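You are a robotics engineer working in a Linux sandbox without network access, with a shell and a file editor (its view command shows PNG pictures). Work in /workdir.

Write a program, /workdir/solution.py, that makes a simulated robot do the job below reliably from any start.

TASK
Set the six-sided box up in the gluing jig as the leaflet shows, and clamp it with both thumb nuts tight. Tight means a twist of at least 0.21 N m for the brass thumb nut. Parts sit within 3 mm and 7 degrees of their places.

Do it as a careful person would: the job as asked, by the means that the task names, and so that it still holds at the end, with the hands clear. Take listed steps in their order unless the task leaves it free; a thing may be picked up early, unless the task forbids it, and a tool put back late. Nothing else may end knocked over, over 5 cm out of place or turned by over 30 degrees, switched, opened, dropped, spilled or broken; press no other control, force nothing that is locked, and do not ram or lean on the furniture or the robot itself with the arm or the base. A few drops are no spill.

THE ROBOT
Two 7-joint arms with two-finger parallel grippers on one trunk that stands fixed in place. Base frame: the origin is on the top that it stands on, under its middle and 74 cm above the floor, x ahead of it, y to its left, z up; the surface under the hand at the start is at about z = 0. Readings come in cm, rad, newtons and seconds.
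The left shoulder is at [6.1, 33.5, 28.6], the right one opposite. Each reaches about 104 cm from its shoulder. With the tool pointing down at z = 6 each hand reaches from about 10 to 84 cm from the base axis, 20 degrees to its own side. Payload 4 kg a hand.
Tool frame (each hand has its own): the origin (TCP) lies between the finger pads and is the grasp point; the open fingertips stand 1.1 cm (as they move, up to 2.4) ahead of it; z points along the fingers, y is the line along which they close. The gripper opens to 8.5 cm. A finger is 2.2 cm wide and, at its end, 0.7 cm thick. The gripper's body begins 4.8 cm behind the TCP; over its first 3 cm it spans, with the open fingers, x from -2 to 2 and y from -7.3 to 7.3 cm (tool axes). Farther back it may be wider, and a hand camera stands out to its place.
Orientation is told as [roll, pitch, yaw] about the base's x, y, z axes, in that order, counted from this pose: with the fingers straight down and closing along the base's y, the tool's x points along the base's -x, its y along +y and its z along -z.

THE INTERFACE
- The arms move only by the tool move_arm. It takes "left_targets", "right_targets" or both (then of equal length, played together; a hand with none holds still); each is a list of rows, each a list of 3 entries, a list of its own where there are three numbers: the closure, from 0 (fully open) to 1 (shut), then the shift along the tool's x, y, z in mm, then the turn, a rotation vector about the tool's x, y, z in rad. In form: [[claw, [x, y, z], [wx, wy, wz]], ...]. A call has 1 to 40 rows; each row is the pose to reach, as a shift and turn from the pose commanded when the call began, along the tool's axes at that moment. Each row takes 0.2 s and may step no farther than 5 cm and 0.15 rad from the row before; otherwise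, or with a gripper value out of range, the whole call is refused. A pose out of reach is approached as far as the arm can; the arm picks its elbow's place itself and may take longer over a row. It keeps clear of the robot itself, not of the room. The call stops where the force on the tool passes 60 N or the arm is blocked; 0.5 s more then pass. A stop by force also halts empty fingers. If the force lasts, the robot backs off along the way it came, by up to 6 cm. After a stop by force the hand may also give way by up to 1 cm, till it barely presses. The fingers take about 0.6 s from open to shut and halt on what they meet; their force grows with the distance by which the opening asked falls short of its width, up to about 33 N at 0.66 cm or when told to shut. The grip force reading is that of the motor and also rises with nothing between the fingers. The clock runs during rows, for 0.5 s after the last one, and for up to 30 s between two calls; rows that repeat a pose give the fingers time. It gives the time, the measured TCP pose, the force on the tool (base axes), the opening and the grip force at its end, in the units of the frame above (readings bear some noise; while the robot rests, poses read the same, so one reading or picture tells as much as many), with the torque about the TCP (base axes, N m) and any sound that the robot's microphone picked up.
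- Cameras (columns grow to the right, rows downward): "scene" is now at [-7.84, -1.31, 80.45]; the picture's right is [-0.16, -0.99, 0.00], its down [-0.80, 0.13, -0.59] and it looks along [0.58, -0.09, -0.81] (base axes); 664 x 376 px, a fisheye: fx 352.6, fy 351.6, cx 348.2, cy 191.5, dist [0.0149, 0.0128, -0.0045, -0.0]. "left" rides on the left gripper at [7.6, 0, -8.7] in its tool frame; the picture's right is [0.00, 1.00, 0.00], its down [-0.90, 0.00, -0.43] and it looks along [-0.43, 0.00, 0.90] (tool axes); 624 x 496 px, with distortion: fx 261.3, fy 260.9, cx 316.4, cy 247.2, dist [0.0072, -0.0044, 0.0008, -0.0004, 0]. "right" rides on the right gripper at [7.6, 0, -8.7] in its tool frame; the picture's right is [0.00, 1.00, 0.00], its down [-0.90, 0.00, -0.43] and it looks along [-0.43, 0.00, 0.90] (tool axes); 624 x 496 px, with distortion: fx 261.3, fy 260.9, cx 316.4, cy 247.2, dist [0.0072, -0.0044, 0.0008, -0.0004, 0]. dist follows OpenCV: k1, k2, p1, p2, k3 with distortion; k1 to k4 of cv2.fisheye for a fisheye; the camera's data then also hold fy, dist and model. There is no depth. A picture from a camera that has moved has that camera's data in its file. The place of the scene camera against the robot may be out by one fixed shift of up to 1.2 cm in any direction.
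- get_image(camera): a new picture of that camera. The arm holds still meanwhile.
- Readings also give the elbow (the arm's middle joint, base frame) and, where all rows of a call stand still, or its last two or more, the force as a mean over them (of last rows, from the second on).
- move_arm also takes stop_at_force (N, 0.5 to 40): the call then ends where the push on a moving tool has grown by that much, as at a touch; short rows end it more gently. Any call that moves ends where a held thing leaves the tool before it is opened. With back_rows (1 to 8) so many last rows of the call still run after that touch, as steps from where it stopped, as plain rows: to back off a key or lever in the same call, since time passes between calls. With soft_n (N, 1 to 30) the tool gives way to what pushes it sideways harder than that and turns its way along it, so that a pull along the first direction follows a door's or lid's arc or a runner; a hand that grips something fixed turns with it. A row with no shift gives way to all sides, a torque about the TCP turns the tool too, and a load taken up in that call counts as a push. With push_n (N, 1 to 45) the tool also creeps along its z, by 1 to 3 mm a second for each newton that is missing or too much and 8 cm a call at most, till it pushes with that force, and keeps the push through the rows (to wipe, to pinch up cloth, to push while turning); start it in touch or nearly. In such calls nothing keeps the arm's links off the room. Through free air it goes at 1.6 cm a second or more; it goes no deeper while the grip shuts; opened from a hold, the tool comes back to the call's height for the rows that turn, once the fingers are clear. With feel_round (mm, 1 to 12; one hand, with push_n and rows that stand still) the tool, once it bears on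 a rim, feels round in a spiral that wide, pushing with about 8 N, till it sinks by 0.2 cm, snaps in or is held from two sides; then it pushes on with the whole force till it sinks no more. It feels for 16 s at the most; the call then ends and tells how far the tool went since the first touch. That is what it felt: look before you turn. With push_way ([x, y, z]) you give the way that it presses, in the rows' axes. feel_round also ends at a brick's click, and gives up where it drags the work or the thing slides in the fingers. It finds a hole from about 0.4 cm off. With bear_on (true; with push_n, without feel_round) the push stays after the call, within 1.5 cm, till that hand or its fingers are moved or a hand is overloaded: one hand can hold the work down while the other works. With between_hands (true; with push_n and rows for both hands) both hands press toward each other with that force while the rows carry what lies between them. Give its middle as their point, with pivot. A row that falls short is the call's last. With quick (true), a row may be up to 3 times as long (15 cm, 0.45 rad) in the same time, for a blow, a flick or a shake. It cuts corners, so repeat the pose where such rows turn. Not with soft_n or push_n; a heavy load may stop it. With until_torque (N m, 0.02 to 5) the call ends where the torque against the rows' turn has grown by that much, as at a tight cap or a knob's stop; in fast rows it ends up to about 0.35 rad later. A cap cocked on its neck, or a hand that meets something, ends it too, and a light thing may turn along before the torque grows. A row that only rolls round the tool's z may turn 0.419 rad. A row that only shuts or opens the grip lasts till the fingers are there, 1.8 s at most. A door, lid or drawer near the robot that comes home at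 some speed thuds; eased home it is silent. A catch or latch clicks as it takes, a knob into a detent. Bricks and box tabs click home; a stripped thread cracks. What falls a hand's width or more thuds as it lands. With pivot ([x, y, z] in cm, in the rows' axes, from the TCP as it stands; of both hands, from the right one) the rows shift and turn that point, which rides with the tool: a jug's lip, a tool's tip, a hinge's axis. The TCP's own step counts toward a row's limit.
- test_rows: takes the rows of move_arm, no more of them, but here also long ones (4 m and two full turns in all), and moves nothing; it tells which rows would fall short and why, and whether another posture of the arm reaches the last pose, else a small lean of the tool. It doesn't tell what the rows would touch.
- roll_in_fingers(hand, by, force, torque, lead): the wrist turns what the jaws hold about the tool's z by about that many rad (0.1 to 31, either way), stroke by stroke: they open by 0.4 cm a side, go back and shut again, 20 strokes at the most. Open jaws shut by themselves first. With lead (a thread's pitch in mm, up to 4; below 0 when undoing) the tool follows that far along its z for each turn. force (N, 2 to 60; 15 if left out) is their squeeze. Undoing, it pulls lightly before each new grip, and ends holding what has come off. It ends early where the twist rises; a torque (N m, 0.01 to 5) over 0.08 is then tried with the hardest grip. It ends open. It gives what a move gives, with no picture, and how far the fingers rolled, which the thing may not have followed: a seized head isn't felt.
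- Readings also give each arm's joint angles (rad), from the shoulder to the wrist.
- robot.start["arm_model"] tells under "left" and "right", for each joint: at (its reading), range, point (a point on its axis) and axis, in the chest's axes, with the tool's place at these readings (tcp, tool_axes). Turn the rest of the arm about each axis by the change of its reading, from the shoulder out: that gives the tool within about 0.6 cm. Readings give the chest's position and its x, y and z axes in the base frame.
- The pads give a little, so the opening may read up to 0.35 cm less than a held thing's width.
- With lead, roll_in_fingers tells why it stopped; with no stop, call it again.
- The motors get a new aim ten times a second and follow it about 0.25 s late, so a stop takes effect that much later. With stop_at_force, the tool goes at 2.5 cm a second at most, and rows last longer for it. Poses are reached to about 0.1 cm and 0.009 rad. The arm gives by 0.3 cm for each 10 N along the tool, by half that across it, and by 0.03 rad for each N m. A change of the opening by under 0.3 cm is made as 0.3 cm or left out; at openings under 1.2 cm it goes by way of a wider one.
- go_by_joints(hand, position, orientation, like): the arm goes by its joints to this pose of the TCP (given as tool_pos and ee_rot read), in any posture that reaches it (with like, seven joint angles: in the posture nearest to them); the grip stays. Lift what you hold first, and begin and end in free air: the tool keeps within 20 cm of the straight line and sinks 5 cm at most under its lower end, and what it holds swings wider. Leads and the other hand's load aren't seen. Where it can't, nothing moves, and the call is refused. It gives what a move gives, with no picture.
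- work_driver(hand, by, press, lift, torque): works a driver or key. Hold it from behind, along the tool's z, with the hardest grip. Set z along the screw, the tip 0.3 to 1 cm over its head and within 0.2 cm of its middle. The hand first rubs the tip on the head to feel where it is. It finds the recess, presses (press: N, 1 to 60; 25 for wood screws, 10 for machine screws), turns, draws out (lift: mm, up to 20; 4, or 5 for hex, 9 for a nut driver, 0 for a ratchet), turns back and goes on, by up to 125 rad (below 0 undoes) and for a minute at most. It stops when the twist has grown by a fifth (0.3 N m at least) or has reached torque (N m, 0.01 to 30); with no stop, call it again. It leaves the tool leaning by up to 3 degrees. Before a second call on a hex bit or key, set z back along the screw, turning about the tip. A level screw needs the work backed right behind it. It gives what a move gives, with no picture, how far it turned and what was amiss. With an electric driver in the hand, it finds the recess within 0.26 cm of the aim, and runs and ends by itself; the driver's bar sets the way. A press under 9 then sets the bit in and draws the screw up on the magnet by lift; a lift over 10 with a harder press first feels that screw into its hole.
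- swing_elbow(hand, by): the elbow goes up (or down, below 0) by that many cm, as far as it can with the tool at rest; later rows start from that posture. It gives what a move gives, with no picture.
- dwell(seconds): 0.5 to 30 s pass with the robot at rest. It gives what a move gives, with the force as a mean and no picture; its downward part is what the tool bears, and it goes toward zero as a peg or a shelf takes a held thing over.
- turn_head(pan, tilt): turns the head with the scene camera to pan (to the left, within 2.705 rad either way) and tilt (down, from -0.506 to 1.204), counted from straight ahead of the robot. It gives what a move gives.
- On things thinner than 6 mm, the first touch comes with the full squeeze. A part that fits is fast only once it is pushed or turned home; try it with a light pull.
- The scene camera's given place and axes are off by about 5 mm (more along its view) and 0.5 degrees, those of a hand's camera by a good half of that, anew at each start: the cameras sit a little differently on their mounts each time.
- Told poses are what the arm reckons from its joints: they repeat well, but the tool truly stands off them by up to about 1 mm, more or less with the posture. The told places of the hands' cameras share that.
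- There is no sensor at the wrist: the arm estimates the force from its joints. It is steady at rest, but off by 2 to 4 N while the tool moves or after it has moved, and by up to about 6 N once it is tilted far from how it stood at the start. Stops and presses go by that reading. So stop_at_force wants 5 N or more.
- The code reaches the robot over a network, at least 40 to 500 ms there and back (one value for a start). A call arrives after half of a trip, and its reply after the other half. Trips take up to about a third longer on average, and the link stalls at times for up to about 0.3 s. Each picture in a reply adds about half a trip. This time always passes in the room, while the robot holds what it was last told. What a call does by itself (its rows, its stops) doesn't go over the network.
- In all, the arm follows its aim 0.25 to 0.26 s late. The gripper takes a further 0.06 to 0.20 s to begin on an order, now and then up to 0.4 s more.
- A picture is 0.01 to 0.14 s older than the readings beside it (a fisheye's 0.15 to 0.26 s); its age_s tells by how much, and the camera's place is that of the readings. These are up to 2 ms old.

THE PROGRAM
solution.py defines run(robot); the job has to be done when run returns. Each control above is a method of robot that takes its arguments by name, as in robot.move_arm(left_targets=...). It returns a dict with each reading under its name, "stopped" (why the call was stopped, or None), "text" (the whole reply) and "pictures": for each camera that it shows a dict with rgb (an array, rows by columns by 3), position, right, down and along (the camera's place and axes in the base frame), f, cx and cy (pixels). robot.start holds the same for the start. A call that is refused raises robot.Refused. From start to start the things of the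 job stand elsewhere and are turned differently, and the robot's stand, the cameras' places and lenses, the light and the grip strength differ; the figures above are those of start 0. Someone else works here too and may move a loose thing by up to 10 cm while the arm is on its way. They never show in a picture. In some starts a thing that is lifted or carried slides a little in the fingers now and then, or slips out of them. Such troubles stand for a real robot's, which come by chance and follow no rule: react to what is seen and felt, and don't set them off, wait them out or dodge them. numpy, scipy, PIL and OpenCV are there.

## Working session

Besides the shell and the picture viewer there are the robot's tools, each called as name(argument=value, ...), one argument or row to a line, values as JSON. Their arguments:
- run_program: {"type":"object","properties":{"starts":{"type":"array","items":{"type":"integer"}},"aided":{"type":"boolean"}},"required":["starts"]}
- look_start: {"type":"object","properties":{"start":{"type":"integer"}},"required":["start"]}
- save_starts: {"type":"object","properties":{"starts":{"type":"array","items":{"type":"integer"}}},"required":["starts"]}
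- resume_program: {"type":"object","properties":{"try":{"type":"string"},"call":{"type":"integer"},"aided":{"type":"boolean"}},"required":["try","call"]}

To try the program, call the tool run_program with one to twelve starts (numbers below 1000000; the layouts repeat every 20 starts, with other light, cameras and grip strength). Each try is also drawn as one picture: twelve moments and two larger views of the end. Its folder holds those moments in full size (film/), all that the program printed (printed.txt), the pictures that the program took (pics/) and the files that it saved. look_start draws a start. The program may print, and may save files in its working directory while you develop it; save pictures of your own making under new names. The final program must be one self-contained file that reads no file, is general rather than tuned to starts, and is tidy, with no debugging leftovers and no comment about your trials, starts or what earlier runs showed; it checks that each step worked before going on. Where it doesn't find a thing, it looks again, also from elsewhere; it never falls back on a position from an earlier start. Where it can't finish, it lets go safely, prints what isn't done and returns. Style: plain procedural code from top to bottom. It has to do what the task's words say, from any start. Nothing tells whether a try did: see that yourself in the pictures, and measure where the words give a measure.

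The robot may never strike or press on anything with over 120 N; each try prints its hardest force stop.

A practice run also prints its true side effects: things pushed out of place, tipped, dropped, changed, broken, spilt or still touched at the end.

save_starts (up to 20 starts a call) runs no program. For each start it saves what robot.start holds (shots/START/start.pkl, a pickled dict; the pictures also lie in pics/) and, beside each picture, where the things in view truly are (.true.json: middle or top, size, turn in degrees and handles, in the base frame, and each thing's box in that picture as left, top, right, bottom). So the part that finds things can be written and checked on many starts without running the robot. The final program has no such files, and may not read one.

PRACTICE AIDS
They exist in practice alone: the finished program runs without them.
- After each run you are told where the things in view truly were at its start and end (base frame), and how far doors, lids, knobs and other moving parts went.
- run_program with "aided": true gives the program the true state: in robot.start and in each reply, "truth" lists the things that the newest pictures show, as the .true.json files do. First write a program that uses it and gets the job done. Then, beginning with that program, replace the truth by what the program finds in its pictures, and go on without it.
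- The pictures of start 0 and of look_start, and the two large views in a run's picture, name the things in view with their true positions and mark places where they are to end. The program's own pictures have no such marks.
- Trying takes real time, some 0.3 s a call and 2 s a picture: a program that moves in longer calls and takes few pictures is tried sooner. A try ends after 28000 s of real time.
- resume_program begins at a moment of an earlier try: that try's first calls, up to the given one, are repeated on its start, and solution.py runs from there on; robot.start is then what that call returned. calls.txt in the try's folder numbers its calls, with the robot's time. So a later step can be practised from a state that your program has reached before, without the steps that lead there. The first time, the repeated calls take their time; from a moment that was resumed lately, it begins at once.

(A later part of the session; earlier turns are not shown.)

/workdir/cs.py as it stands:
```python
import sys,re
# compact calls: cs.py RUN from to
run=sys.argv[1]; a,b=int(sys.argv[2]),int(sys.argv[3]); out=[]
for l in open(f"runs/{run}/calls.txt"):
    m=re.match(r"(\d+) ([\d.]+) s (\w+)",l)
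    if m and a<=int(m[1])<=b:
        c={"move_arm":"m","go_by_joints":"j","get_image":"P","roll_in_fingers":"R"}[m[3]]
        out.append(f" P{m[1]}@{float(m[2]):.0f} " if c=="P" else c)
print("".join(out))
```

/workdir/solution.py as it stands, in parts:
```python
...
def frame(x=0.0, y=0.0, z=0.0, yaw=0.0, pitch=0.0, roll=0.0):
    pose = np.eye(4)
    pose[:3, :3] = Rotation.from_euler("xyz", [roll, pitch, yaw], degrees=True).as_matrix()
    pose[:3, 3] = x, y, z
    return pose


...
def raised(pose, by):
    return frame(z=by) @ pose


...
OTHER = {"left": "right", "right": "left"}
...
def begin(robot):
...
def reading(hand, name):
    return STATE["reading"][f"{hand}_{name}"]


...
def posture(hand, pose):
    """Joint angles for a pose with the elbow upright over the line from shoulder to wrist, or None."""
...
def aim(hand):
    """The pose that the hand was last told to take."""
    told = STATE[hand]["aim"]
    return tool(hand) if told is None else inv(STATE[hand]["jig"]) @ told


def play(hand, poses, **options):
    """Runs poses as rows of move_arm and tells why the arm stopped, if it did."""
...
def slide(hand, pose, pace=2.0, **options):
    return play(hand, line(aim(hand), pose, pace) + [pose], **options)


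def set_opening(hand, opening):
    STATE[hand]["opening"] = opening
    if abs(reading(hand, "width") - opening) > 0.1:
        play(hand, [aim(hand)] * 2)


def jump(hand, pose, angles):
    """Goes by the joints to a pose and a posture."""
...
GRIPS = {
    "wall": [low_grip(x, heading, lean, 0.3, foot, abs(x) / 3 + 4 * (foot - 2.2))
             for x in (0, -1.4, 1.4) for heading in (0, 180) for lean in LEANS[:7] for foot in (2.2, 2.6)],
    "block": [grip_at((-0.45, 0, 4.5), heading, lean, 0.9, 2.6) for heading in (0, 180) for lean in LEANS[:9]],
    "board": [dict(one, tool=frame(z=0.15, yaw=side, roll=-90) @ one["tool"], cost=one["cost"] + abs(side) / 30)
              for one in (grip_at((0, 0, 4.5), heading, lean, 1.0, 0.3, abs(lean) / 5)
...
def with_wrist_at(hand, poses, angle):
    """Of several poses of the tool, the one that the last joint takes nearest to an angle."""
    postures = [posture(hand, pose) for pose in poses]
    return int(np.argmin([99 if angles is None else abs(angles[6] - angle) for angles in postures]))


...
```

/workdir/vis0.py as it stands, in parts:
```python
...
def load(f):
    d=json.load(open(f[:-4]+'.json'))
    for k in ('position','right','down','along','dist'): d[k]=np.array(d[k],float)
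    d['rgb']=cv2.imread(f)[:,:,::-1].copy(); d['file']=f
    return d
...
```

run_program(
  starts=[140,146,148,150,152,153,155,157,151,156,159,144],
)

```text
start 140: the program ran to its end; ended at 1389 s after 467 calls; force stops 0; side effects: none; picture: runs/045_start140/film.png
truly, at the start (base frame, cm): small wall board middle [31.0, 13.5, 2.9], turned -90.0 degrees; small wall board middle [34.6, 13.5, 2.9], turned -90.0 degrees; small wall board middle [38.2, 13.5, 2.9], turned -90.0 degrees; small wall board middle [41.8, 13.5, 2.9], turned -90.0 degrees; small wall board middle [45.4, 13.5, 2.9], turned -90.0 degrees; small wall board middle [49.0, 13.5, 2.9], turned -90.0 degrees; red corner block middle [19.4, -4.8, 2.8], turned -33.0 degrees; red corner block middle [37.0, -46.7, 2.8], turned 114.0 degrees; red corner block middle [29.1, -27.5, 2.8], turned 129.0 degrees; red corner block middle [25.4, -1.6, 2.8], turned -174.0 degrees; red corner block middle [25.5, -44.2, 2.8], turned 141.0 degrees; red corner block middle [23.4, -19.6, 2.8], turned -117.0 degrees; six-sided bottom board middle [33.0, 27.5, 5.9], turned 180.0 degrees; pressing pad middle [49.7, 29.4, 1.5], turned 166.0 degrees; green clamp bar middle [56.5, -42.5, 0.7], turned -54.0 degrees; brass thumb nut middle [40.6, -30.7, 0.9], turned 72.0 degrees
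truly, at the end (base frame, cm): small wall board middle [41.5, -3.4, 3.4], turned -60.0 degrees; small wall board middle [41.5, -8.6, 3.4], turned -120.0 degrees; small wall board middle [32.5, -3.5, 3.4], turned -121.0 degrees; small wall board middle [32.5, -8.6, 3.4], turned -61.0 degrees; small wall board middle [37.0, -11.2, 3.4], turned 0.0 degrees; red corner block middle [43.9, -6.0, 4.0], turned 0.0 degrees; red corner block middle [33.6, 0.0, 4.0], turned 121.0 degrees; red corner block middle [40.5, -12.0, 4.0], turned -60.0 degrees; red corner block middle [40.4, -0.1, 4.0], turned 60.0 degrees; red corner block middle [30.1, -6.0, 4.0], turned 179.0 degrees; red corner block middle [33.5, -12.0, 4.0], turned -119.0 degrees; six-sided bottom board middle [37.0, -6.0, 5.8], turned 30.0 degrees; pressing pad middle [37.0, -6.0, 7.4], turned 150.0 degrees; green clamp bar middle [37.0, -6.0, 9.6], turned 90.0 degrees; brass thumb nut middle [37.0, 3.8, 11.1], turned -108.0 degrees; brass thumb nut middle [37.0, -15.8, 11.1], turned -122.0 degrees
The box is set up and both nuts are tight.

start 146: the program ran to its end; ended at 1548 s after 485 calls; force stops 0; side effects: none; picture: runs/045_start146/film.png
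truly, at the start (base frame, cm): small wall board middle [31.0, 23.5, 2.9], turned -90.0 degrees; small wall board middle [34.6, 23.5, 2.9], turned -90.0 degrees; small wall board middle [38.2, 23.5, 2.9], turned -90.0 degrees; small wall board middle [41.8, 23.5, 2.9], turned -90.0 degrees; small wall board middle [45.4, 23.5, 2.9], turned -90.0 degrees; small wall board middle [49.0, 23.5, 2.9], turned -90.0 degrees; red corner block middle [30.3, -38.8, 2.8], turned -129.0 degrees; red corner block middle [37.2, -10.8, 2.8], turned 148.0 degrees; red corner block middle [41.3, -28.6, 2.8], turned 5.0 degrees; red corner block middle [14.7, -29.9, 2.8], turned -25.0 degrees; red corner block middle [52.3, -23.3, 2.8], turned 152.0 degrees; red corner block middle [64.0, -24.8, 2.8], turned 69.0 degrees; six-sided bottom board middle [33.0, 37.5, 5.9], turned 180.0 degrees; pressing pad middle [53.7, 37.9, 1.5], turned 176.0 degrees; green clamp bar middle [46.9, -22.0, 0.7], turned -92.0 degrees; brass thumb nut middle [39.4, -43.9, 0.9], turned 43.0 degrees
truly, at the end (base frame, cm): small wall board middle [41.5, 1.4, 3.4], turned -120.0 degrees; small wall board middle [37.0, -1.2, 3.4], turned 1.0 degrees; small wall board middle [32.5, 6.5, 3.4], turned -120.0 degrees; small wall board middle [32.5, 1.4, 3.4], turned 120.0 degrees; small wall board middle [41.5, 6.6, 3.4], turned -60.0 degrees; red corner block middle [33.5, 9.9, 4.0], turned 120.0 degrees; red corner block middle [40.5, 10.0, 4.0], turned 60.0 degrees; red corner block middle [43.9, 4.0, 4.0], turned 0.0 degrees; red corner block middle [40.4, -2.0, 4.0], turned -60.0 degrees; red corner block middle [33.5, -2.0, 4.0], turned -120.0 degrees; red corner block middle [30.1, 4.0, 4.0],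 turned -180.0 degrees; six-sided bottom board middle [36.9, 4.0, 5.8], turned 30.0 degrees; pressing pad middle [37.0, 4.0, 7.4], turned 150.0 degrees; green clamp bar middle [37.0, 4.1, 9.6], turned -90.0 degrees; brass thumb nut middle [37.0, 13.8, 11.1], turned -100.0 degrees; brass thumb nut middle [37.0, -5.8, 11.1], turned -107.0 degrees
The box is set up and both nuts are tight.

start 148: the program ran to its end; ended at 1629 s after 522 calls; force stops 0; side effects: none; picture: runs/045_start148/film.png
truly, at the start (base frame, cm): small wall board middle [31.0, 23.5, 2.9], turned -90.0 degrees; small wall board middle [34.6, 23.5, 2.9], turned -90.0 degrees; small wall board middle [38.2, 23.5, 2.9], turned -90.0 degrees; small wall board middle [41.8, 23.5, 2.9], turned -90.0 degrees; small wall board middle [45.4, 23.5, 2.9], turned -90.0 degrees; small wall board middle [49.0, 23.5, 2.9], turned -90.0 degrees; red corner block middle [30.7, -27.2, 2.8], turned -179.0 degrees; red corner block middle [41.9, -39.4, 2.8], turned 75.0 degrees; red corner block middle [25.2, -28.4, 2.8], turned 72.0 degrees; red corner block middle [40.6, -12.4, 2.8], turned -101.0 degrees; red corner block middle [36.3, -21.0, 2.8], turned -17.0 degrees; red corner block middle [39.1, -33.6, 2.8], turned 83.0 degrees; six-sided bottom board middle [33.0, 37.5, 5.9], turned 180.0 degrees; pressing pad middle [48.2, 39.2, 1.5], turned -127.0 degrees; green clamp bar middle [54.3, -32.6, 0.7], turned 129.0 degrees; brass thumb nut middle [27.7, -11.8, 0.9], turned -31.0 degrees
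truly, at the end (base frame, cm): small wall board middle [41.4, 6.5, 3.4], turned -60.0 degrees; small wall board middle [32.5, 1.4, 3.4], turned 120.0 degrees; small wall board middle [37.0, -1.2, 3.4], turned 0.0 degrees; small wall board middle [41.5, 1.4, 3.4], turned -120.0 degrees; red corner block middle [33.5, -2.0, 4.0], turned -119.0 degrees; red corner block middle [30.1, 4.0, 4.0], turned 179.0 degrees; red corner block middle [40.4, -2.0, 4.0], turned -60.0 degrees; red corner block middle [33.5, 9.9, 4.0], turned 120.0 degrees; red corner block middle [43.9, 4.0, 4.0], turned 0.0 degrees; red corner block middle [40.5, 10.0, 4.0], turned 60.0 degrees; six-sided bottom board middle [36.9, 4.0, 5.8], turned 30.0 degrees; pressing pad middle [37.0, 4.0, 7.4], turned -150.0 degrees; green clamp bar middle [37.0, 4.1, 9.6], turned -90.0 degrees; brass thumb nut middle [37.0, -5.8, 11.1], turned 18.0 degrees; brass thumb nut middle [37.0, 13.8, 11.1], turned 48.0 degrees; small iron weight middle [41.5, 51.1, 2.2], turned -90.0 degrees
The box is set up and both nuts are tight.

start 150: the program ran to its end; ended at 2473 s after 745 calls; force stops 0; side effects: none; picture: runs/045_start150/film.png
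truly, at the start (base frame, cm): small wall board middle [31.0, 18.5, 2.9], turned -90.0 degrees; small wall board middle [34.6, 18.5, 2.9], turned -90.0 degrees; small wall board middle [38.2, 18.5, 2.9], turned -90.0 degrees; small wall board middle [41.8, 18.5, 2.9], turned -90.0 degrees; small wall board middle [45.4, 18.5, 2.9], turned -90.0 degrees; small wall board middle [49.0, 18.5, 2.9], turned -90.0 degrees; red corner block middle [15.7, -36.0, 2.8], turned 45.0 degrees; red corner block middle [52.7, -30.9, 2.8], turned 146.0 degrees; red corner block middle [27.6, -38.0, 2.8], turned -64.0 degrees; red corner block middle [23.5, -21.9, 2.8], turned -63.0 degrees; red corner block middle [29.2, -15.1, 2.8], turned 88.0 degrees; red corner block middle [29.4, -28.8, 2.8], turned -115.0 degrees; six-sided bottom board middle [33.0, 32.5, 5.9], turned 180.0 degrees; pressing pad middle [57.5, 32.2, 1.5], turned -106.0 degrees; green clamp bar middle [43.3, -25.8, 0.7], turned 112.0 degrees; brass thumb nut middle [17.9, -25.1, 0.9], turned 125.0 degrees
truly, at the end (base frame, cm): small wall board middle [41.5, -3.6, 3.4], turned -121.0 degrees; small wall board middle [32.5, 1.5, 3.4], turned -120.0 degrees; small wall board middle [41.4, 1.6, 3.4], turned -60.0 degrees; small wall board middle [32.5, -3.6, 3.4], turned 121.0 degrees; small wall board middle [37.0, -6.1, 3.4], turned 0.0 degrees; red corner block middle [33.5, -7.0, 4.0], turned -121.0 degrees; red corner block middle [40.5, 5.0, 4.0], turned 59.0 degrees; red corner block middle [30.1, -1.0, 4.0], turned 179.0 degrees; red corner block middle [40.5, -7.0, 4.0], turned -60.0 degrees; red corner block middle [43.9, -1.0, 4.0], turned 0.0 degrees; red corner block middle [33.5, 5.0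, 4.0], turned 121.0 degrees; six-sided bottom board middle [37.0, -0.9, 5.8], turned 30.0 degrees; pressing pad middle [37.0, -1.1, 7.4], turned -150.0 degrees; green clamp bar middle [37.1, -1.0, 9.6], turned -90.0 degrees; brass thumb nut middle [37.0, -10.8, 11.1], turned -136.0 degrees; brass thumb nut middle [37.0, 8.8, 11.1], turned -42.0 degrees
A block has left the fingers out of place.
A block has left the fingers out of place.
A nut has left the fingers out of place.
A nut has left the fingers out of place.
A nut has left the fingers out of place.
The box is set up and both nuts are tight.

start 152: the program ran to its end; ended at 1872 s after 567 calls; force stops 0; side effects: none; picture: runs/045_start152/film.png
truly, at the start (base frame, cm): small wall board middle [31.0, 18.5, 2.9], turned -90.0 degrees; small wall board middle [34.6, 18.5, 2.9], turned -90.0 degrees; small wall board middle [38.2, 18.5, 2.9], turned -90.0 degrees; small wall board middle [41.8, 18.5, 2.9], turned -90.0 degrees; small wall board middle [45.4, 18.5, 2.9], turned -90.0 degrees; small wall board middle [49.0, 18.5, 2.9], turned -90.0 degrees; red corner block middle [32.9, -22.4, 2.8], turned 38.0 degrees; red corner block middle [21.3, -2.9, 2.8], turned 61.0 degrees; red corner block middle [38.8, -42.2, 2.8], turned 161.0 degrees; red corner block middle [52.6, -41.7, 2.8], turned 173.0 degrees; red corner block middle [28.5, -41.4, 2.8], turned -40.0 degrees; red corner block middle [47.4, -50.4, 2.8], turned 72.0 degrees; six-sided bottom board middle [33.0, 32.5, 5.9], turned 180.0 degrees; pressing pad middle [53.0, 30.9, 1.5], turned -160.0 degrees; green clamp bar middle [53.2, -32.3, 0.7], turned 7.0 degrees; brass thumb nut middle [29.1, -32.6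, 0.9], turned 132.0 degrees
truly, at the end (base frame, cm): small wall board middle [32.5, 1.6, 3.4], turned -120.0 degrees; small wall board middle [37.0, -6.1, 3.4], turned 0.0 degrees; small wall board middle [32.5, -3.6, 3.4], turned 120.0 degrees; small wall board middle [41.5, 1.6, 3.4], turned -60.0 degrees; small wall board middle [41.5, -3.6, 3.4], turned -120.0 degrees; red corner block middle [33.5, -7.0, 4.0], turned -119.0 degrees; red corner block middle [43.9, -1.0, 4.0], turned 0.0 degrees; red corner block middle [40.4, 4.9, 4.0], turned 60.0 degrees; red corner block middle [33.6, 5.0, 4.0], turned 120.0 degrees; red corner block middle [40.5, -7.0, 4.0], turned -60.0 degrees; red corner block middle [30.1, -1.0, 4.0], turned 180.0 degrees; six-sided bottom board middle [37.0, -1.1, 5.8], turned 30.0 degrees; pressing pad middle [37.0, -1.0, 7.4], turned 150.0 degrees; green clamp bar middle [37.0, -1.1, 9.6], turned 90.0 degrees; brass thumb nut middle [37.0, -10.8, 11.1], turned -117.0 degrees; brass thumb nut middle [37.0, 8.8, 11.1], turned 39.0 degrees
A block has left the fingers out of place.
The box is set up and both nuts are tight.

start 153: the program ran to its end; ended at 1596 s after 540 calls; force stops 0; side effects: none; picture: runs/045_start153/film.png
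truly, at the start (base frame, cm): small wall board middle [31.0, 18.5, 2.9], turned -90.0 degrees; small wall board middle [34.6, 18.5, 2.9], turned -90.0 degrees; small wall board middle [38.2, 18.5, 2.9], turned -90.0 degrees; small wall board middle [41.8, 18.5, 2.9], turned -90.0 degrees; small wall board middle [45.4, 18.5, 2.9], turned -90.0 degrees; small wall board middle [49.0, 18.5, 2.9], turned -90.0 degrees; red corner block middle [65.1, -30.6, 2.8], turned -174.0 degrees; red corner block middle [39.5, -46.5, 2.8], turned -43.0 degrees; red corner block middle [49.8, -44.4, 2.8], turned -46.0 degrees; red corner block middle [38.8, -26.3, 2.8], turned 165.0 degrees; red corner block middle [19.5, 3.6, 2.8], turned -65.0 degrees; red corner block middle [21.7, -48.2, 2.8], turned -21.0 degrees; six-sided bottom board middle [33.0, 32.5, 5.9], turned 180.0 degrees; pressing pad middle [44.3, 32.9, 1.5], turned -20.0 degrees; green clamp bar middle [35.7, -34.6, 0.7], turned 3.0 degrees; brass thumb nut middle [32.1, -27.2, 0.9], turned -176.0 degrees
truly, at the end (base frame, cm): small wall board middle [37.0, -6.1, 3.4], turned 0.0 degrees; small wall board middle [32.6, 1.5, 3.4], turned -120.0 degrees; small wall board middle [41.4, -3.6, 3.4], turned -120.0 degrees; small wall board middle [32.6, -3.6, 3.4], turned 120.0 degrees; red corner block middle [40.5, -7.0, 4.0], turned -60.0 degrees; red corner block middle [33.6, 5.0, 4.0], turned 120.0 degrees; red corner block middle [43.9, -1.0, 4.0], turned 0.0 degrees; red corner block middle [40.4, 5.0, 4.0], turned 59.0 degrees; red corner block middle [30.1, -1.0, 4.0], turned -180.0 degrees; red corner block middle [33.5, -7.0, 4.0], turned -120.0 degrees; six-sided bottom board middle [37.0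, -1.0, 5.8], turned 30.0 degrees; pressing pad middle [37.1, -1.0, 7.4], turned -90.0 degrees; green clamp bar middle [37.0, -0.9, 9.6], turned 90.0 degrees; brass thumb nut middle [37.0, -10.8, 11.1], turned -108.0 degrees; brass thumb nut middle [37.0, 8.8, 11.1], turned -170.0 degrees; brass spacer middle [31.5, 49.6, 1.9], turned -90.0 degrees
The box is set up and both nuts are tight.

start 155: the program ran to its end; ended at 1713 s after 571 calls; force stops 0; side effects: none; picture: runs/045_start155/film.png
truly, at the start (base frame, cm): small wall board middle [26.0, 23.5, 2.9], turned -90.0 degrees; small wall board middle [29.6, 23.5, 2.9], turned -90.0 degrees; small wall board middle [33.2, 23.5, 2.9], turned -90.0 degrees; small wall board middle [36.8, 23.5, 2.9], turned -90.0 degrees; small wall board middle [40.4, 23.5, 2.9], turned -90.0 degrees; small wall board middle [44.0, 23.5, 2.9], turned -90.0 degrees; red corner block middle [25.3, -11.9, 2.8], turned 25.0 degrees; red corner block middle [33.3, -45.6, 2.8], turned -13.0 degrees; red corner block middle [24.3, -21.9, 2.8], turned -161.0 degrees; red corner block middle [34.0, -32.6, 2.8], turned 100.0 degrees; red corner block middle [45.9, -44.5, 2.8], turned -76.0 degrees; red corner block middle [38.1, -14.2, 2.8], turned -10.0 degrees; six-sided bottom board middle [28.0, 37.5, 5.9], turned 180.0 degrees; pressing pad middle [45.6, 38.5, 1.5], turned -167.0 degrees; green clamp bar middle [49.3, -30.6, 0.7], turned -12.0 degrees; brass thumb nut middle [5.6, -22.6, 0.9], turned 177.0 degrees
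truly, at the end (base frame, cm): small wall board middle [36.5, 1.4, 3.4], turned 60.0 degrees; small wall board middle [27.5, 1.4, 3.4], turned 120.0 degrees; small wall board middle [36.5, 6.5, 3.4], turned -60.0 degrees; small wall board middle [32.0, -1.1, 3.4], turned 0.0 degrees; red corner block middle [35.5, -2.0, 4.0], turned -61.0 degrees; red corner block middle [28.5, -2.0, 4.0], turned -120.0 degrees; red corner block middle [28.6, 10.0, 4.0], turned 120.0 degrees; red corner block middle [25.1, 4.0, 4.0], turned 179.0 degrees; red corner block middle [38.9, 4.0, 4.0], turned 0.0 degrees; red corner block middle [35.5, 10.0, 4.0], turned 61.0 degrees; six-sided bottom board middle [32.0, 4.0, 5.8], turned 30.0 degrees; pressing pad middle [32.0, 4.0, 7.4], turned 150.0 degrees; green clamp bar middle [32.0, 4.0, 9.6], turned 90.0 degrees; brass thumb nut middle [32.0, 13.8, 11.1], turned 67.0 degrees; brass thumb nut middle [32.0, -5.8, 11.1], turned 150.0 degrees; small iron weight middle [36.5, 51.1, 2.2], turned -90.0 degrees
A nut has left the fingers out of place.
The box is set up and both nuts are tight.

start 157: the program ran to its end; ended at 2582 s after 642 calls; force stops 0; side effects: none; picture: runs/045_start157/film.png
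truly, at the start (base frame, cm): small wall board middle [31.0, 18.5, 2.9], turned -90.0 degrees; small wall board middle [34.6, 18.5, 2.9], turned -90.0 degrees; small wall board middle [38.2, 18.5, 2.9], turned -90.0 degrees; small wall board middle [41.8, 18.5, 2.9], turned -90.0 degrees; small wall board middle [45.4, 18.5, 2.9], turned -90.0 degrees; small wall board middle [49.0, 18.5, 2.9], turned -90.0 degrees; red corner block middle [26.9, -21.5, 2.8], turned 29.0 degrees; red corner block middle [40.4, -50.8, 2.8], turned 95.0 degrees; red corner block middle [46.6, -25.3, 2.8], turned -137.0 degrees; red corner block middle [11.5, -21.7, 2.8], turned 147.0 degrees; red corner block middle [15.4, -34.0, 2.8], turned -175.0 degrees; red corner block middle [28.5, -31.0, 2.8], turned -44.0 degrees; six-sided bottom board middle [33.0, 32.5, 5.9], turned -180.0 degrees; pressing pad middle [48.9, 30.4, 1.5], turned -74.0 degrees; green clamp bar middle [17.4, 2.1, 0.7], turned 54.0 degrees; brass thumb nut middle [41.4, -18.9, 0.9], turned -28.0 degrees
truly, at the end (base frame, cm): small wall board middle [32.5, 1.5, 3.4], turned -120.0 degrees; small wall board middle [41.5, -3.6, 3.4], turned -120.0 degrees; small wall board middle [32.5, -3.6, 3.4], turned 121.0 degrees; small wall board middle [41.4, 1.5, 3.4], turned -60.0 degrees; small wall board middle [37.0, -6.1, 3.4], turned 0.0 degrees; red corner block middle [33.5, -7.0, 4.0], turned -121.0 degrees; red corner block middle [43.9, -1.0, 4.0], turned 0.0 degrees; red corner block middle [40.5, 5.0, 4.0], turned 59.0 degrees; red corner block middle [40.5, -7.0, 4.0], turned -60.0 degrees; red corner block middle [33.5, 5.0, 4.0], turned 119.0 degrees; red corner block middle [30.1, -1.0, 4.0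], turned -180.0 degrees; six-sided bottom board middle [36.9, -1.0, 5.8], turned 30.0 degrees; pressing pad middle [37.1, -1.0, 7.4], turned -90.0 degrees; green clamp bar middle [37.0, -1.0, 9.6], turned -90.0 degrees; brass thumb nut middle [37.0, -10.8, 11.1], turned -163.0 degrees; brass thumb nut middle [37.0, 8.8, 11.1], turned 144.0 degrees
A block has left the fingers out of place.
A bar has left the fingers out of place.
The box is set up and both nuts are tight.

start 151: the program ran to its end; ended at 1591 s after 574 calls; force stops 0; side effects: none; picture: runs/045_start151/film.png
truly, at the start (base frame, cm): small wall board middle [31.0, 28.5, 2.9], turned -90.0 degrees; small wall board middle [34.6, 28.5, 2.9], turned -90.0 degrees; small wall board middle [38.2, 28.5, 2.9], turned -90.0 degrees; small wall board middle [41.8, 28.5, 2.9], turned -90.0 degrees; small wall board middle [45.4, 28.5, 2.9], turned -90.0 degrees; small wall board middle [49.0, 28.5, 2.9], turned -90.0 degrees; red corner block middle [15.7, 10.9, 2.8], turned 90.0 degrees; red corner block middle [49.1, 5.6, 2.8], turned -55.0 degrees; red corner block middle [39.8, -8.8, 2.8], turned -88.0 degrees; red corner block middle [21.3, -36.0, 2.8], turned -50.0 degrees; red corner block middle [24.5, -9.2, 2.8], turned 16.0 degrees; red corner block middle [18.4, -1.9, 2.8], turned -122.0 degrees; six-sided bottom board middle [33.0, 42.5, 5.9], turned 180.0 degrees; pressing pad middle [52.6, 42.6, 1.5], turned 21.0 degrees; green clamp bar middle [46.8, -21.9, 0.7], turned -29.0 degrees; brass thumb nut middle [31.2, -35.6, 0.9], turned 31.0 degrees
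truly, at the end (base frame, cm): small wall board middle [37.0, 3.9, 3.4], turned 0.0 degrees; small wall board middle [41.4, 11.6, 3.4], turned -60.0 degrees; small wall board middle [32.5, 6.4, 3.4], turned -60.0 degrees; small wall board middle [41.5, 6.5, 3.4], turned -120.0 degrees; red corner block middle [33.5, 3.0, 4.0], turned -119.0 degrees; red corner block middle [43.9, 9.0, 4.0], turned 0.0 degrees; red corner block middle [30.1, 9.0, 4.0], turned 178.0 degrees; red corner block middle [40.4, 3.0, 4.0], turned -60.0 degrees; red corner block middle [40.5, 15.0, 4.0], turned 60.0 degrees; red corner block middle [33.6, 15.0, 4.0], turned 120.0 degrees; six-sided bottom board middle [37.0, 9.0, 5.8], turned 30.0 degrees; pressing pad middle [37.1, 9.0, 7.4], turned -30.0 degrees; green clamp bar middle [37.1, 9.0, 9.6], turned 90.0 degrees; brass thumb nut middle [37.0, -0.8, 11.1], turned 118.0 degrees; brass thumb nut middle [37.0, 18.8, 11.1], turned -131.0 degrees; small iron weight middle [41.5, 56.1, 2.2], turned -90.0 degrees
A block has left the fingers out of place.
The box is set up and both nuts are tight.

start 156: the program ran to its end; ended at 1775 s after 550 calls; force stops 0; side effects: none; picture: runs/045_start156/film.png
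truly, at the start (base frame, cm): small wall board middle [21.0, 18.5, 2.9], turned -90.0 degrees; small wall board middle [24.6, 18.5, 2.9], turned -90.0 degrees; small wall board middle [28.2, 18.5, 2.9], turned -90.0 degrees; small wall board middle [31.8, 18.5, 2.9], turned -90.0 degrees; small wall board middle [35.4, 18.5, 2.9], turned -90.0 degrees; small wall board middle [39.0, 18.5, 2.9], turned -90.0 degrees; red corner block middle [11.4, -2.5, 2.8], turned 41.0 degrees; red corner block middle [30.7, -51.3, 2.8], turned 122.0 degrees; red corner block middle [43.0, -30.7, 2.8], turned -140.0 degrees; red corner block middle [29.2, -27.6, 2.8], turned -95.0 degrees; red corner block middle [34.2, -32.0, 2.8], turned 76.0 degrees; red corner block middle [25.6, -42.9, 2.8], turned 101.0 degrees; six-sided bottom board middle [23.0, 32.5, 5.9], turned -180.0 degrees; pressing pad middle [39.1, 33.8, 1.5], turned 95.0 degrees; green clamp bar middle [18.5, -17.4, 0.7], turned -11.0 degrees; brass thumb nut middle [14.4, -30.3, 0.9], turned 131.0 degrees
truly, at the end (base frame, cm): small wall board middle [31.5, -3.6, 3.4], turned 60.0 degrees; small wall board middle [22.5, 1.6, 3.4], turned -121.0 degrees; small wall board middle [22.5, -3.6, 3.4], turned -60.0 degrees; small wall board middle [27.0, -6.2, 3.4], turned 0.0 degrees; red corner block middle [30.4, -7.0, 4.0], turned -60.0 degrees; red corner block middle [20.1, -1.0, 4.0], turned 179.0 degrees; red corner block middle [23.5, -7.0, 4.0], turned -118.0 degrees; red corner block middle [30.5, 5.0, 4.0], turned 60.0 degrees; red corner block middle [33.9, -1.0, 4.0], turned 1.0 degrees; red corner block middle [23.6, 5.0, 4.0], turned 120.0 degrees; six-sided bottom board middle [26.9, -1.0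, 5.8], turned 90.0 degrees; pressing pad middle [27.1, -1.0, 7.4], turned 30.0 degrees; green clamp bar middle [27.1, -1.0, 9.6], turned -90.0 degrees; brass thumb nut middle [27.0, 8.8, 11.1], turned -94.0 degrees; brass thumb nut middle [27.0, -10.8, 11.1], turned -117.0 degrees; grey floor board middle [41.5, 50.0, 6.1], turned 0.0 degrees
The box is set up and both nuts are tight.

start 159: the program ran to its end; ended at 1995 s after 618 calls; force stops 0; side effects: none; picture: runs/045_start159/film.png
truly, at the start (base frame, cm): small wall board middle [31.0, 8.5, 2.9], turned -90.0 degrees; small wall board middle [34.6, 8.5, 2.9], turned -90.0 degrees; small wall board middle [38.2, 8.5, 2.9], turned -90.0 degrees; small wall board middle [41.8, 8.5, 2.9], turned -90.0 degrees; small wall board middle [45.4, 8.5, 2.9], turned -90.0 degrees; small wall board middle [49.0, 8.5, 2.9], turned -90.0 degrees; red corner block middle [50.1, -29.1, 2.8], turned -97.0 degrees; red corner block middle [33.8, -36.9, 2.8], turned -19.0 degrees; red corner block middle [22.9, -24.3, 2.8], turned -128.0 degrees; red corner block middle [40.2, -29.4, 2.8], turned 90.0 degrees; red corner block middle [49.0, -10.1, 2.8], turned 83.0 degrees; red corner block middle [42.1, -45.0, 2.8], turned -6.0 degrees; six-sided bottom board middle [33.0, 22.5, 5.9], turned -180.0 degrees; pressing pad middle [56.5, 20.8, 1.5], turned 125.0 degrees; green clamp bar middle [33.8, -61.6, 0.7], turned -166.0 degrees; brass thumb nut middle [60.7, -39.0, 0.9], turned 125.0 degrees
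truly, at the end (base frame, cm): small wall board middle [41.5, -13.6, 3.4], turned -120.0 degrees; small wall board middle [37.0, -16.2, 3.4], turned 0.0 degrees; small wall board middle [41.5, -8.4, 3.4], turned -60.0 degrees; small wall board middle [32.5, -13.6, 3.4], turned -60.0 degrees; small wall board middle [32.6, -8.4, 3.4], turned -120.0 degrees; red corner block middle [33.5, -5.0, 4.0], turned 121.0 degrees; red corner block middle [43.9, -11.0, 4.0], turned 0.0 degrees; red corner block middle [40.5, -17.0, 4.0], turned -60.0 degrees; red corner block middle [40.4, -5.0, 4.0], turned 60.0 degrees; red corner block middle [33.5, -17.0, 4.0], turned -119.0 degrees; red corner block middle [30.1, -11.0, 4.0], turned 180.0 degrees; six-sided bottom board middle [37.0, -11.0, 5.8], turned 30.0 degrees; pressing pad middle [37.0, -11.0, 7.4], turned 90.0 degrees; green clamp bar middle [37.0, -11.0, 9.6], turned -90.0 degrees; brass thumb nut middle [37.0, -20.8, 11.1], turned 152.0 degrees; brass thumb nut middle [37.0, -1.2, 11.1], turned -69.0 degrees
A block has left the fingers out of place.
A block has left the fingers out of place.
A nut has left the fingers out of place.
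The box is set up and both nuts are tight.

start 144: the program ran to its end; ended at 1926 s after 588 calls; force stops 0; side effects: none; picture: runs/045_start144/film.png
truly, at the start (base frame, cm): small wall board middle [26.0, 28.5, 2.9], turned -90.0 degrees; small wall board middle [29.6, 28.5, 2.9], turned -90.0 degrees; small wall board middle [33.2, 28.5, 2.9], turned -90.0 degrees; small wall board middle [36.8, 28.5, 2.9], turned -90.0 degrees; small wall board middle [40.4, 28.5, 2.9], turned -90.0 degrees; small wall board middle [44.0, 28.5, 2.9], turned -90.0 degrees; red corner block middle [19.6, -27.8, 2.8], turned -176.0 degrees; red corner block middle [29.6, -19.5, 2.8], turned 156.0 degrees; red corner block middle [19.2, -9.0, 2.8], turned 103.0 degrees; red corner block middle [27.7, -8.2, 2.8], turned 129.0 degrees; red corner block middle [34.4, -13.3, 2.8], turned -9.0 degrees; red corner block middle [45.5, -26.6, 2.8], turned -85.0 degrees; six-sided bottom board middle [28.0, 42.5, 5.9], turned 180.0 degrees; pressing pad middle [49.3, 42.8, 1.5], turned 5.0 degrees; green clamp bar middle [51.4, -19.7, 0.7], turned -2.0 degrees; brass thumb nut middle [50.1, -36.8, 0.9], turned -147.0 degrees
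truly, at the end (base frame, cm): small wall board middle [36.5, 6.4, 3.4], turned 60.0 degrees; small wall board middle [32.0, 3.8, 3.4], turned 0.0 degrees; small wall board middle [27.5, 6.4, 3.4], turned -60.0 degrees; small wall board middle [36.5, 11.5, 3.4], turned -60.0 degrees; red corner block middle [28.5, 3.0, 4.0], turned -120.0 degrees; red corner block middle [28.6, 14.9, 4.0], turned 120.0 degrees; red corner block middle [35.5, 3.0, 4.0], turned -59.0 degrees; red corner block middle [25.1, 9.0, 4.0], turned 180.0 degrees; red corner block middle [35.5, 15.0, 4.0], turned 60.0 degrees; red corner block middle [38.9, 9.0, 4.0], turned 0.0 degrees; six-sided bottom board middle [32.0, 9.0, 5.8], turned 30.0 degrees; pressing pad middle [32.0, 9.0, 7.4], turned -30.0 degrees; green clamp bar middle [32.1, 9.0, 9.6], turned 90.0 degrees; brass thumb nut middle [32.0, -0.8, 11.1], turned -93.0 degrees; brass thumb nut middle [32.0, 18.8, 11.1], turned 8.0 degrees; small iron weight middle [36.5, 56.1, 2.2], turned -90.0 degrees
A block has left the fingers out of place.
The box is set up and both nuts are tight.
```

View /workdir/runs/045_start157/film.png

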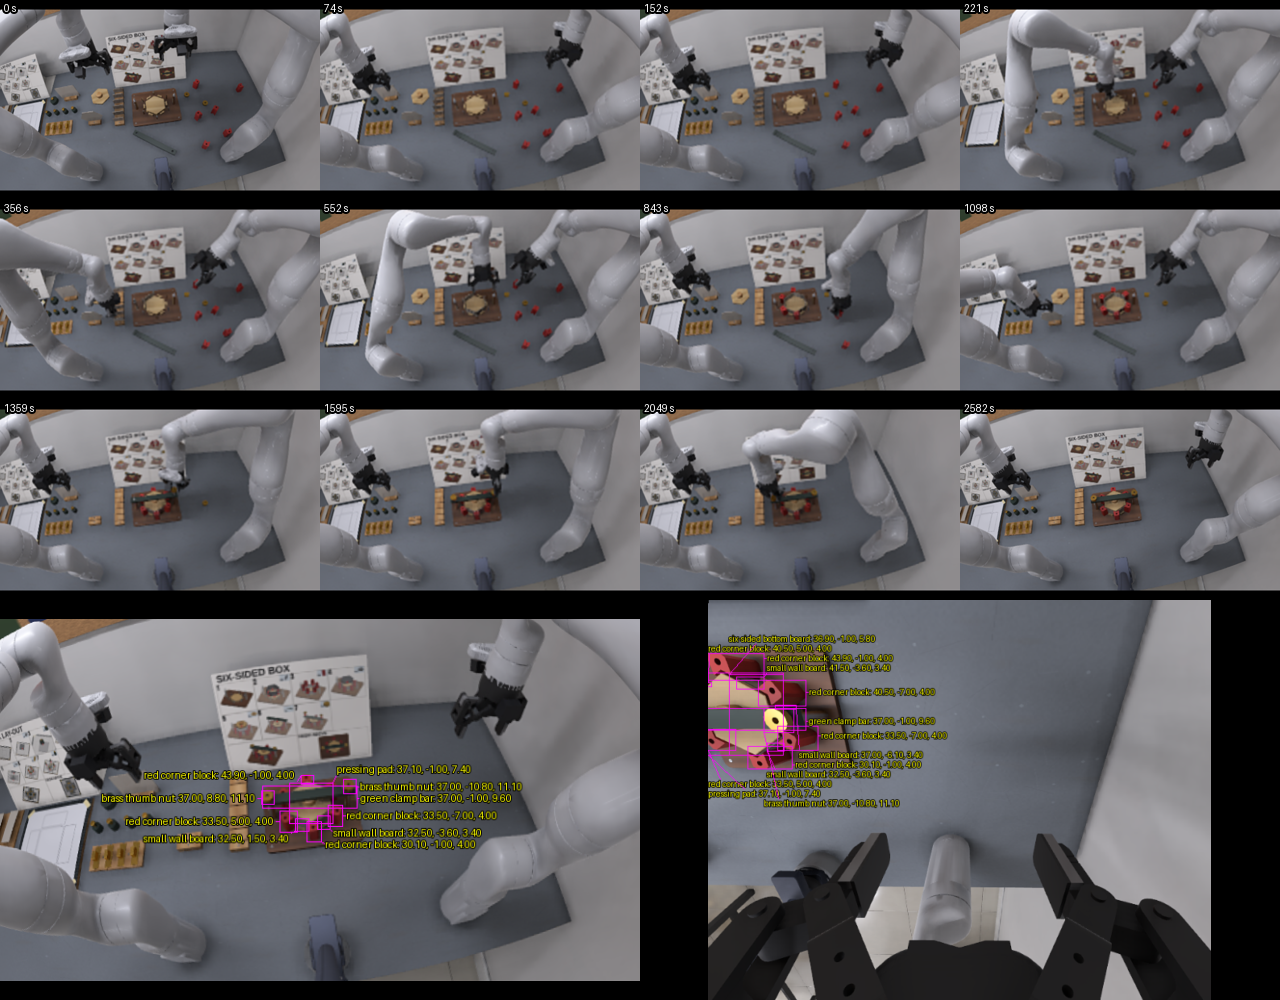

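View /workdir/runs/045_start150/film.png

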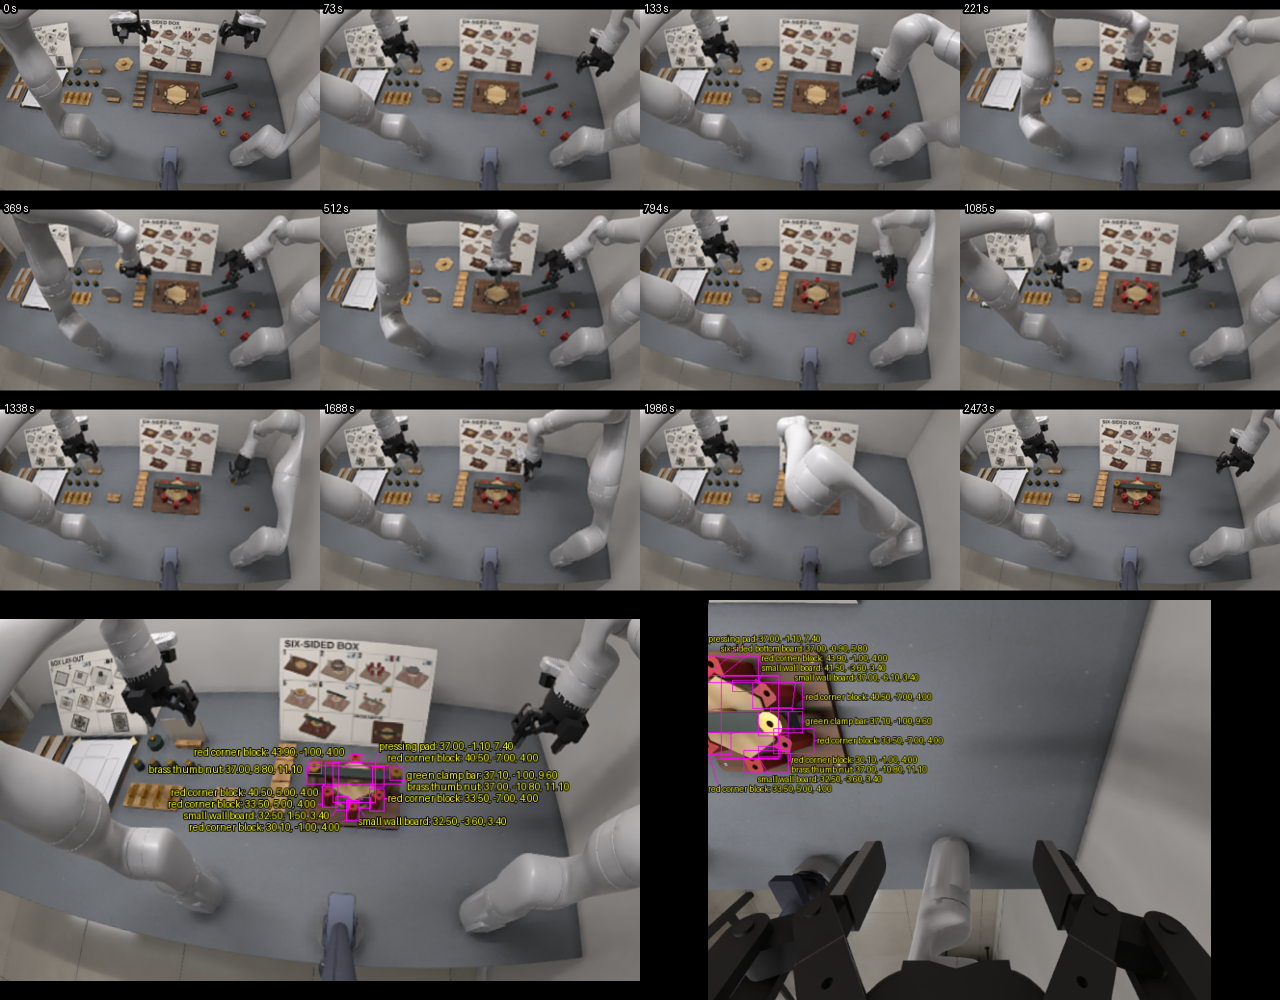

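```bash
cd /workdir && md5sum solution.py runs/045_start157/solution.py && for s in 157 150; do echo $s; python cs.py 045_start$s 190 800; done; for d in runs/045_*; do echo -n "$d: "; awk '{t=$2; if ($4=="roll_in_fingers") printf "%.0f ", t-p; p=t}' $d/calls.txt; echo; done; cat runs/045_*/printed.txt | sort | uniq -c
```

```text
53a97101255cdf41abc0635e0c01c41a  solution.py
53a97101255cdf41abc0635e0c01c41a  runs/045_start157/solution.py
157
mmj P193@555 j P195@561 j P197@568 mmmmmmjj P206@587 j P208@592 mmmmmmmmmmmmmmj P224@624 jj P227@642 mmmmmmj P235@664 mmmmmm P242@681 j P244@687 mmmmmmjj P253@710 mmmmmm P260@728 jj P263@740 mmmmmmjj P272@757 mmmmmm P279@774 jj P282@780 mmmmmmjj P291@802 mmmmmm P298@819 jj P301@833 mmmmmmj P309@848 mmmmmmj P317@869 mmmmmmmmj P327@891 j P329@896 jj P332@909 mmmmmmj P340@926 mmmmmmj P348@947 mmmmmmjj P357@967 mmmmmm P364@985 jj P367@999 jj P370@1014 mmmmmmj P378@1030 mmmmmmj P386@1047 mmmmmmjj P395@1069 mmmmmm P402@1087 jj P405@1098 j P407@1104 mmmmmmjj P416@1121 j P418@1127 mmmmmmmmj P428@1162 j P430@1169 mjmmmmj P438@1195 j P440@1202 jj P443@1213 mmmmmmjj P452@1229 mmmmmm P459@1243 jj P462@1252 mmmmmmmmj P472@1271 j P474@1278 j P476@1290 mmmmmmj P484@1309 mmmmmm P491@1324 jj P494@1329 mmmmmmjj P503@1355 mmmmmmmmm P513@1379 j P515@1385 mmmmmmjj P524@1410 mmmmmmmmm P534@1434 j P536@1443 mmRmjjm P544@1519 mmRmjjm P552@1595 mmRRmmjm P561@1718 j P563@1721 mmRmmjjm P572@1797 mmRmmjjm P581@1872 mmRRmjm P589@1987 mmRmjm P596@2061 j P598@2064 mmRmmjjm P607@2143 mmRRmmjjm P617@2299 mmRmjjm P625@2391 mmRmjjm P633@2484 mmRmjjm P641@2579 j
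150
j P191@534 jj P194@548 mmmmmmjjj P204@569 mmmmmm P211@587 jj P214@592 mmmmmmjj P223@614 mmmmmm P230@631 jj P233@644 mmmmmmjj P242@664 mmmmmm P249@680 j P251@685 mmmmmmjjj P261@709 mmmmmm P268@726 j P270@732 mmmmmmmmmj P281@752 j P283@757 jj P286@779 mmmmmmj P294@794 mmmmmmj P302@812 mmmmmmmmj P312@830 j P314@835 j P316@849 mmmmmmjjj P326@868 mmmmmm P333@885 jj P336@922 j P338@927 j P340@937 j P342@949 j P344@956 jj P347@982 j P349@986 mmmmmmjjjjjjm P363@1014 mmmmmmj P371@1035 mmmmmmj P379@1052 mmmmmm P386@1068 jj P389@1079 j P391@1086 mmmmmmjj P400@1102 j P402@1110 mmmmmmmmj P412@1145 j P414@1151 mjmmmmj P422@1177 j P424@1184 jjj P428@1196 mmmmmmjj P437@1213 mmmmmm P444@1226 jj P447@1236 mmmmmmjj P456@1256 mmmmmm P463@1271 j P465@1276 mmmmmmmmmj P476@1295 j P478@1300 jj P481@1320 mmmmmmj P489@1335 mmmmmmj P497@1351 mmmmmmj P505@1373 mmmmmmmmm P515@1395 jj P518@1440 j P520@1448 mmmmmmmj P529@1464 j P531@1468 jj P534@1515 j P536@1523 mmmmmmj P544@1545 mmmmmjmj P553@1578 j P555@1582 mmmmmmjmmmj P567@1616 j P569@1621 jj P572@1668 jj P575@1677 mmmmmmjmmmj P587@1700 j P589@1706 jj P592@1752 j P594@1759 mmmmmmj P602@1772 mmmmmjmj P611@1823 j P613@1830 mmmmmmj P621@1852 mmmmmjmj P630@1889 j P632@1900 mmmmmmjjjjjjjm P647@1930 mmmmmmj P655@1947 mmmmmmj P663@1972 mmmmmmmmm P673@1995 j P675@2004 mmRmmjjjm P685@2080 mmRmmjjm P694@2157 mmRRmmjm P703@2222 j P705@2225 mmRmmjjm P714@2300 mmRmjjm P722@2373 mmRRmmjm P731@2430 j P733@2433 mmRRmmjm P742@2469 j
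runs/045_start140: 52 52 29 12 51 51 30 11 12 12 
runs/045_start144: 52 51 40 28 61 60 34 74 62 59 59 15 
runs/045_start146: 52 52 29 12 61 61 31 12 13 12 
runs/045_start148: 52 52 30 12 62 61 30 11 15 12 
runs/045_start150: 52 52 38 12 51 51 31 12 12 11 
runs/045_start151: 51 51 29 12 61 61 30 11 12 12 
runs/045_start152: 52 52 29 46 51 52 37 61 30 61 44 
runs/045_start153: 52 52 29 12 51 50 31 12 15 12 
runs/045_start155: 52 52 31 52 61 61 30 12 14 30 
runs/045_start156: 53 53 30 12 61 61 30 12 13 12 
runs/045_start157: 52 52 59 49 52 51 30 65 57 55 64 68 69 72 73 
runs/045_start159: 53 53 29 11 51 51 28 12 12 12 
      1 A bar has left the fingers out of place.
      8 A block has left the fingers out of place.
      5 A nut has left the fingers out of place.
     12 The box is set up and both nuts are tight.
```

```bash
cd /workdir && cp solution_v9.py solution.py && cat >> solution.py <<'E'


def run(robot):
    begin(robot)
    hand = "right"
    def yaw(y):
        r = robot.get_image(camera="right")
        return [t["yaw"] for t in r["truth"] if "nut" in t["name"] and abs(t["centre"][1] - y) < 1]
    for y in (-10.8, 8.8):
        poses = [frame(37, y, 10.25, yaw=w) @ GRIPS["nut"][0]["tool"] for w in range(0, 360, 30)]
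        pose = poses[with_wrist_at(hand, poses, 1.2)]
        print(jump(hand, raised(pose, 14), posture(hand, raised(pose, 14))))
        set_opening(hand, 4.3); slide(hand, raised(pose, 4)); before = yaw(y)
        slide(hand, pose, 0.5, stop_at_force=10); set_opening(hand, 0)
        here, t0 = aim(hand), reading(hand, "ft_torque")[2]
        for k in range(1, 40):
            play(hand, [here @ frame(yaw=0.25 * k)] * 2)
            t = reading(hand, "ft_torque")[2] - t0
            if abs(t) > 0.3: break
        print("nut", y, "tool turned deg", 0.25 * k, "twist", round(t, 2), "yaw before", before, "under load", yaw(y))
        set_opening(hand, 4.3); slide(hand, raised(aim(hand), 14))
E
```

```text
(no output)
```

resume_program(
  try="045_start157",
  call=642,
  aided=true,
)

```text
start 157: the program crashed; ended at 2582 s after 0 calls; force stops 0; side effects: none; picture: runs/046_start157/film.png
truly, at the start (base frame, cm): small wall board middle [31.0, 18.5, 2.9], turned -90.0 degrees; small wall board middle [34.6, 18.5, 2.9], turned -90.0 degrees; small wall board middle [38.2, 18.5, 2.9], turned -90.0 degrees; small wall board middle [41.8, 18.5, 2.9], turned -90.0 degrees; small wall board middle [45.4, 18.5, 2.9], turned -90.0 degrees; small wall board middle [49.0, 18.5, 2.9], turned -90.0 degrees; red corner block middle [26.9, -21.5, 2.8], turned 29.0 degrees; red corner block middle [40.4, -50.8, 2.8], turned 95.0 degrees; red corner block middle [46.6, -25.3, 2.8], turned -137.0 degrees; red corner block middle [11.5, -21.7, 2.8], turned 147.0 degrees; red corner block middle [15.4, -34.0, 2.8], turned -175.0 degrees; red corner block middle [28.5, -31.0, 2.8], turned -44.0 degrees; six-sided bottom board middle [33.0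, 32.5, 5.9], turned -180.0 degrees; pressing pad middle [48.9, 30.4, 1.5], turned -74.0 degrees; green clamp bar middle [17.4, 2.1, 0.7], turned 54.0 degrees; brass thumb nut middle [41.4, -18.9, 0.9], turned -28.0 degrees
truly, at the end (base frame, cm): small wall board middle [32.5, 1.5, 3.4], turned -120.0 degrees; small wall board middle [41.5, -3.6, 3.4], turned -120.0 degrees; small wall board middle [32.5, -3.6, 3.4], turned 121.0 degrees; small wall board middle [41.4, 1.5, 3.4], turned -60.0 degrees; small wall board middle [37.0, 4.2, 3.4], turned 180.0 degrees; small wall board middle [37.0, -6.1, 3.4], turned 0.0 degrees; red corner block middle [33.5, -7.0, 4.0], turned -121.0 degrees; red corner block middle [43.9, -1.0, 4.0], turned 0.0 degrees; red corner block middle [40.5, 5.0, 4.0], turned 59.0 degrees; red corner block middle [40.5, -7.0, 4.0], turned -60.0 degrees; red corner block middle [33.5, 5.0, 4.0], turned 119.0 degrees; red corner block middle [30.1, -1.0, 4.0], turned -180.0 degrees; six-sided bottom board middle [36.9, -1.0, 5.8], turned 30.0 degrees; pressing pad middle [37.1, -1.0, 7.4], turned -90.0 degrees; green clamp bar middle [37.0, -1.0, 9.6], turned -90.0 degrees; brass thumb nut middle [37.0, -10.8, 11.1], turned -163.0 degrees
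Traceback (most recent call last):
  File "solution.py", line 1657, in run
    begin(robot)
    ~~~~~^^^^^^^
  File "solution.py", line 266, in begin
    STATE[hand]["mount"] = inv(tool(hand)) @ camera_pose(robot.start["pictures"][hand])
                                                         ~~~~~~~~~~~~~~~~~~~~~~~^^^^^^
KeyError: 'left'
```

```bash
cd /workdir && cp solution_v9.py solution.py && md5sum solution.py runs/045_start157/solution.py && tail -9 solution.py
```

```text
53a97101255cdf41abc0635e0c01c41a  solution.py
53a97101255cdf41abc0635e0c01c41a  runs/045_start157/solution.py


def run(robot):
    begin(robot)
    undone = work()
    empty_hands()
    for hand in OTHER:
        park(hand)
    print(f"Not done: {undone}, and any later step." if undone else "The box is set up and both nuts are tight.")
```

```bash
cd /workdir && cp solution_v9.py solution.py && cat >> solution.py <<'E'


def run(robot):
    import pickle
    robot.start["pictures"] = {h: robot.get_image(camera=h)["pictures"][h] for h in OTHER}
    if "arm_model" not in robot.start:
        robot.start["arm_model"] = pickle.load(open("/workdir/shots/136/start.pkl", "rb"))["arm_model"]
    begin(robot)
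    hand = "right"
    def yaw(y):
        r = robot.get_image(camera="right")
        return [t["yaw"] for t in r.get("truth") or [] if "nut" in t["name"] and abs(t["centre"][1] - y) < 1]
    for y in (-10.8, 8.8):
        poses = [frame(37, y, 10.25, yaw=w) @ GRIPS["nut"][0]["tool"] for w in range(0, 360, 30)]
        pose = poses[with_wrist_at(hand, poses, 1.2)]
        print(jump(hand, raised(pose, 14), posture(hand, raised(pose, 14))))
        set_opening(hand, 4.3); slide(hand, raised(pose, 4)); before = yaw(y)
        slide(hand, pose, 0.5, stop_at_force=10); set_opening(hand, 0)
        here, t0, seen = aim(hand), reading(hand, "ft_torque")[2], []
        for k in range(1, 40):
            play(hand, [here @ frame(yaw=0.25 * k)] * 2)
            seen.append(round(reading(hand, "ft_torque")[2] - t0, 2))
            if abs(seen[-1]) > 0.3: break
        print("nut", y, "tool turned deg", 0.25 * k, "t0", t0, "twist", seen, "yaw before", before, "under load", yaw(y))
        set_opening(hand, 4.3); slide(hand, raised(aim(hand), 14))
E
```

```text
(no output)
```

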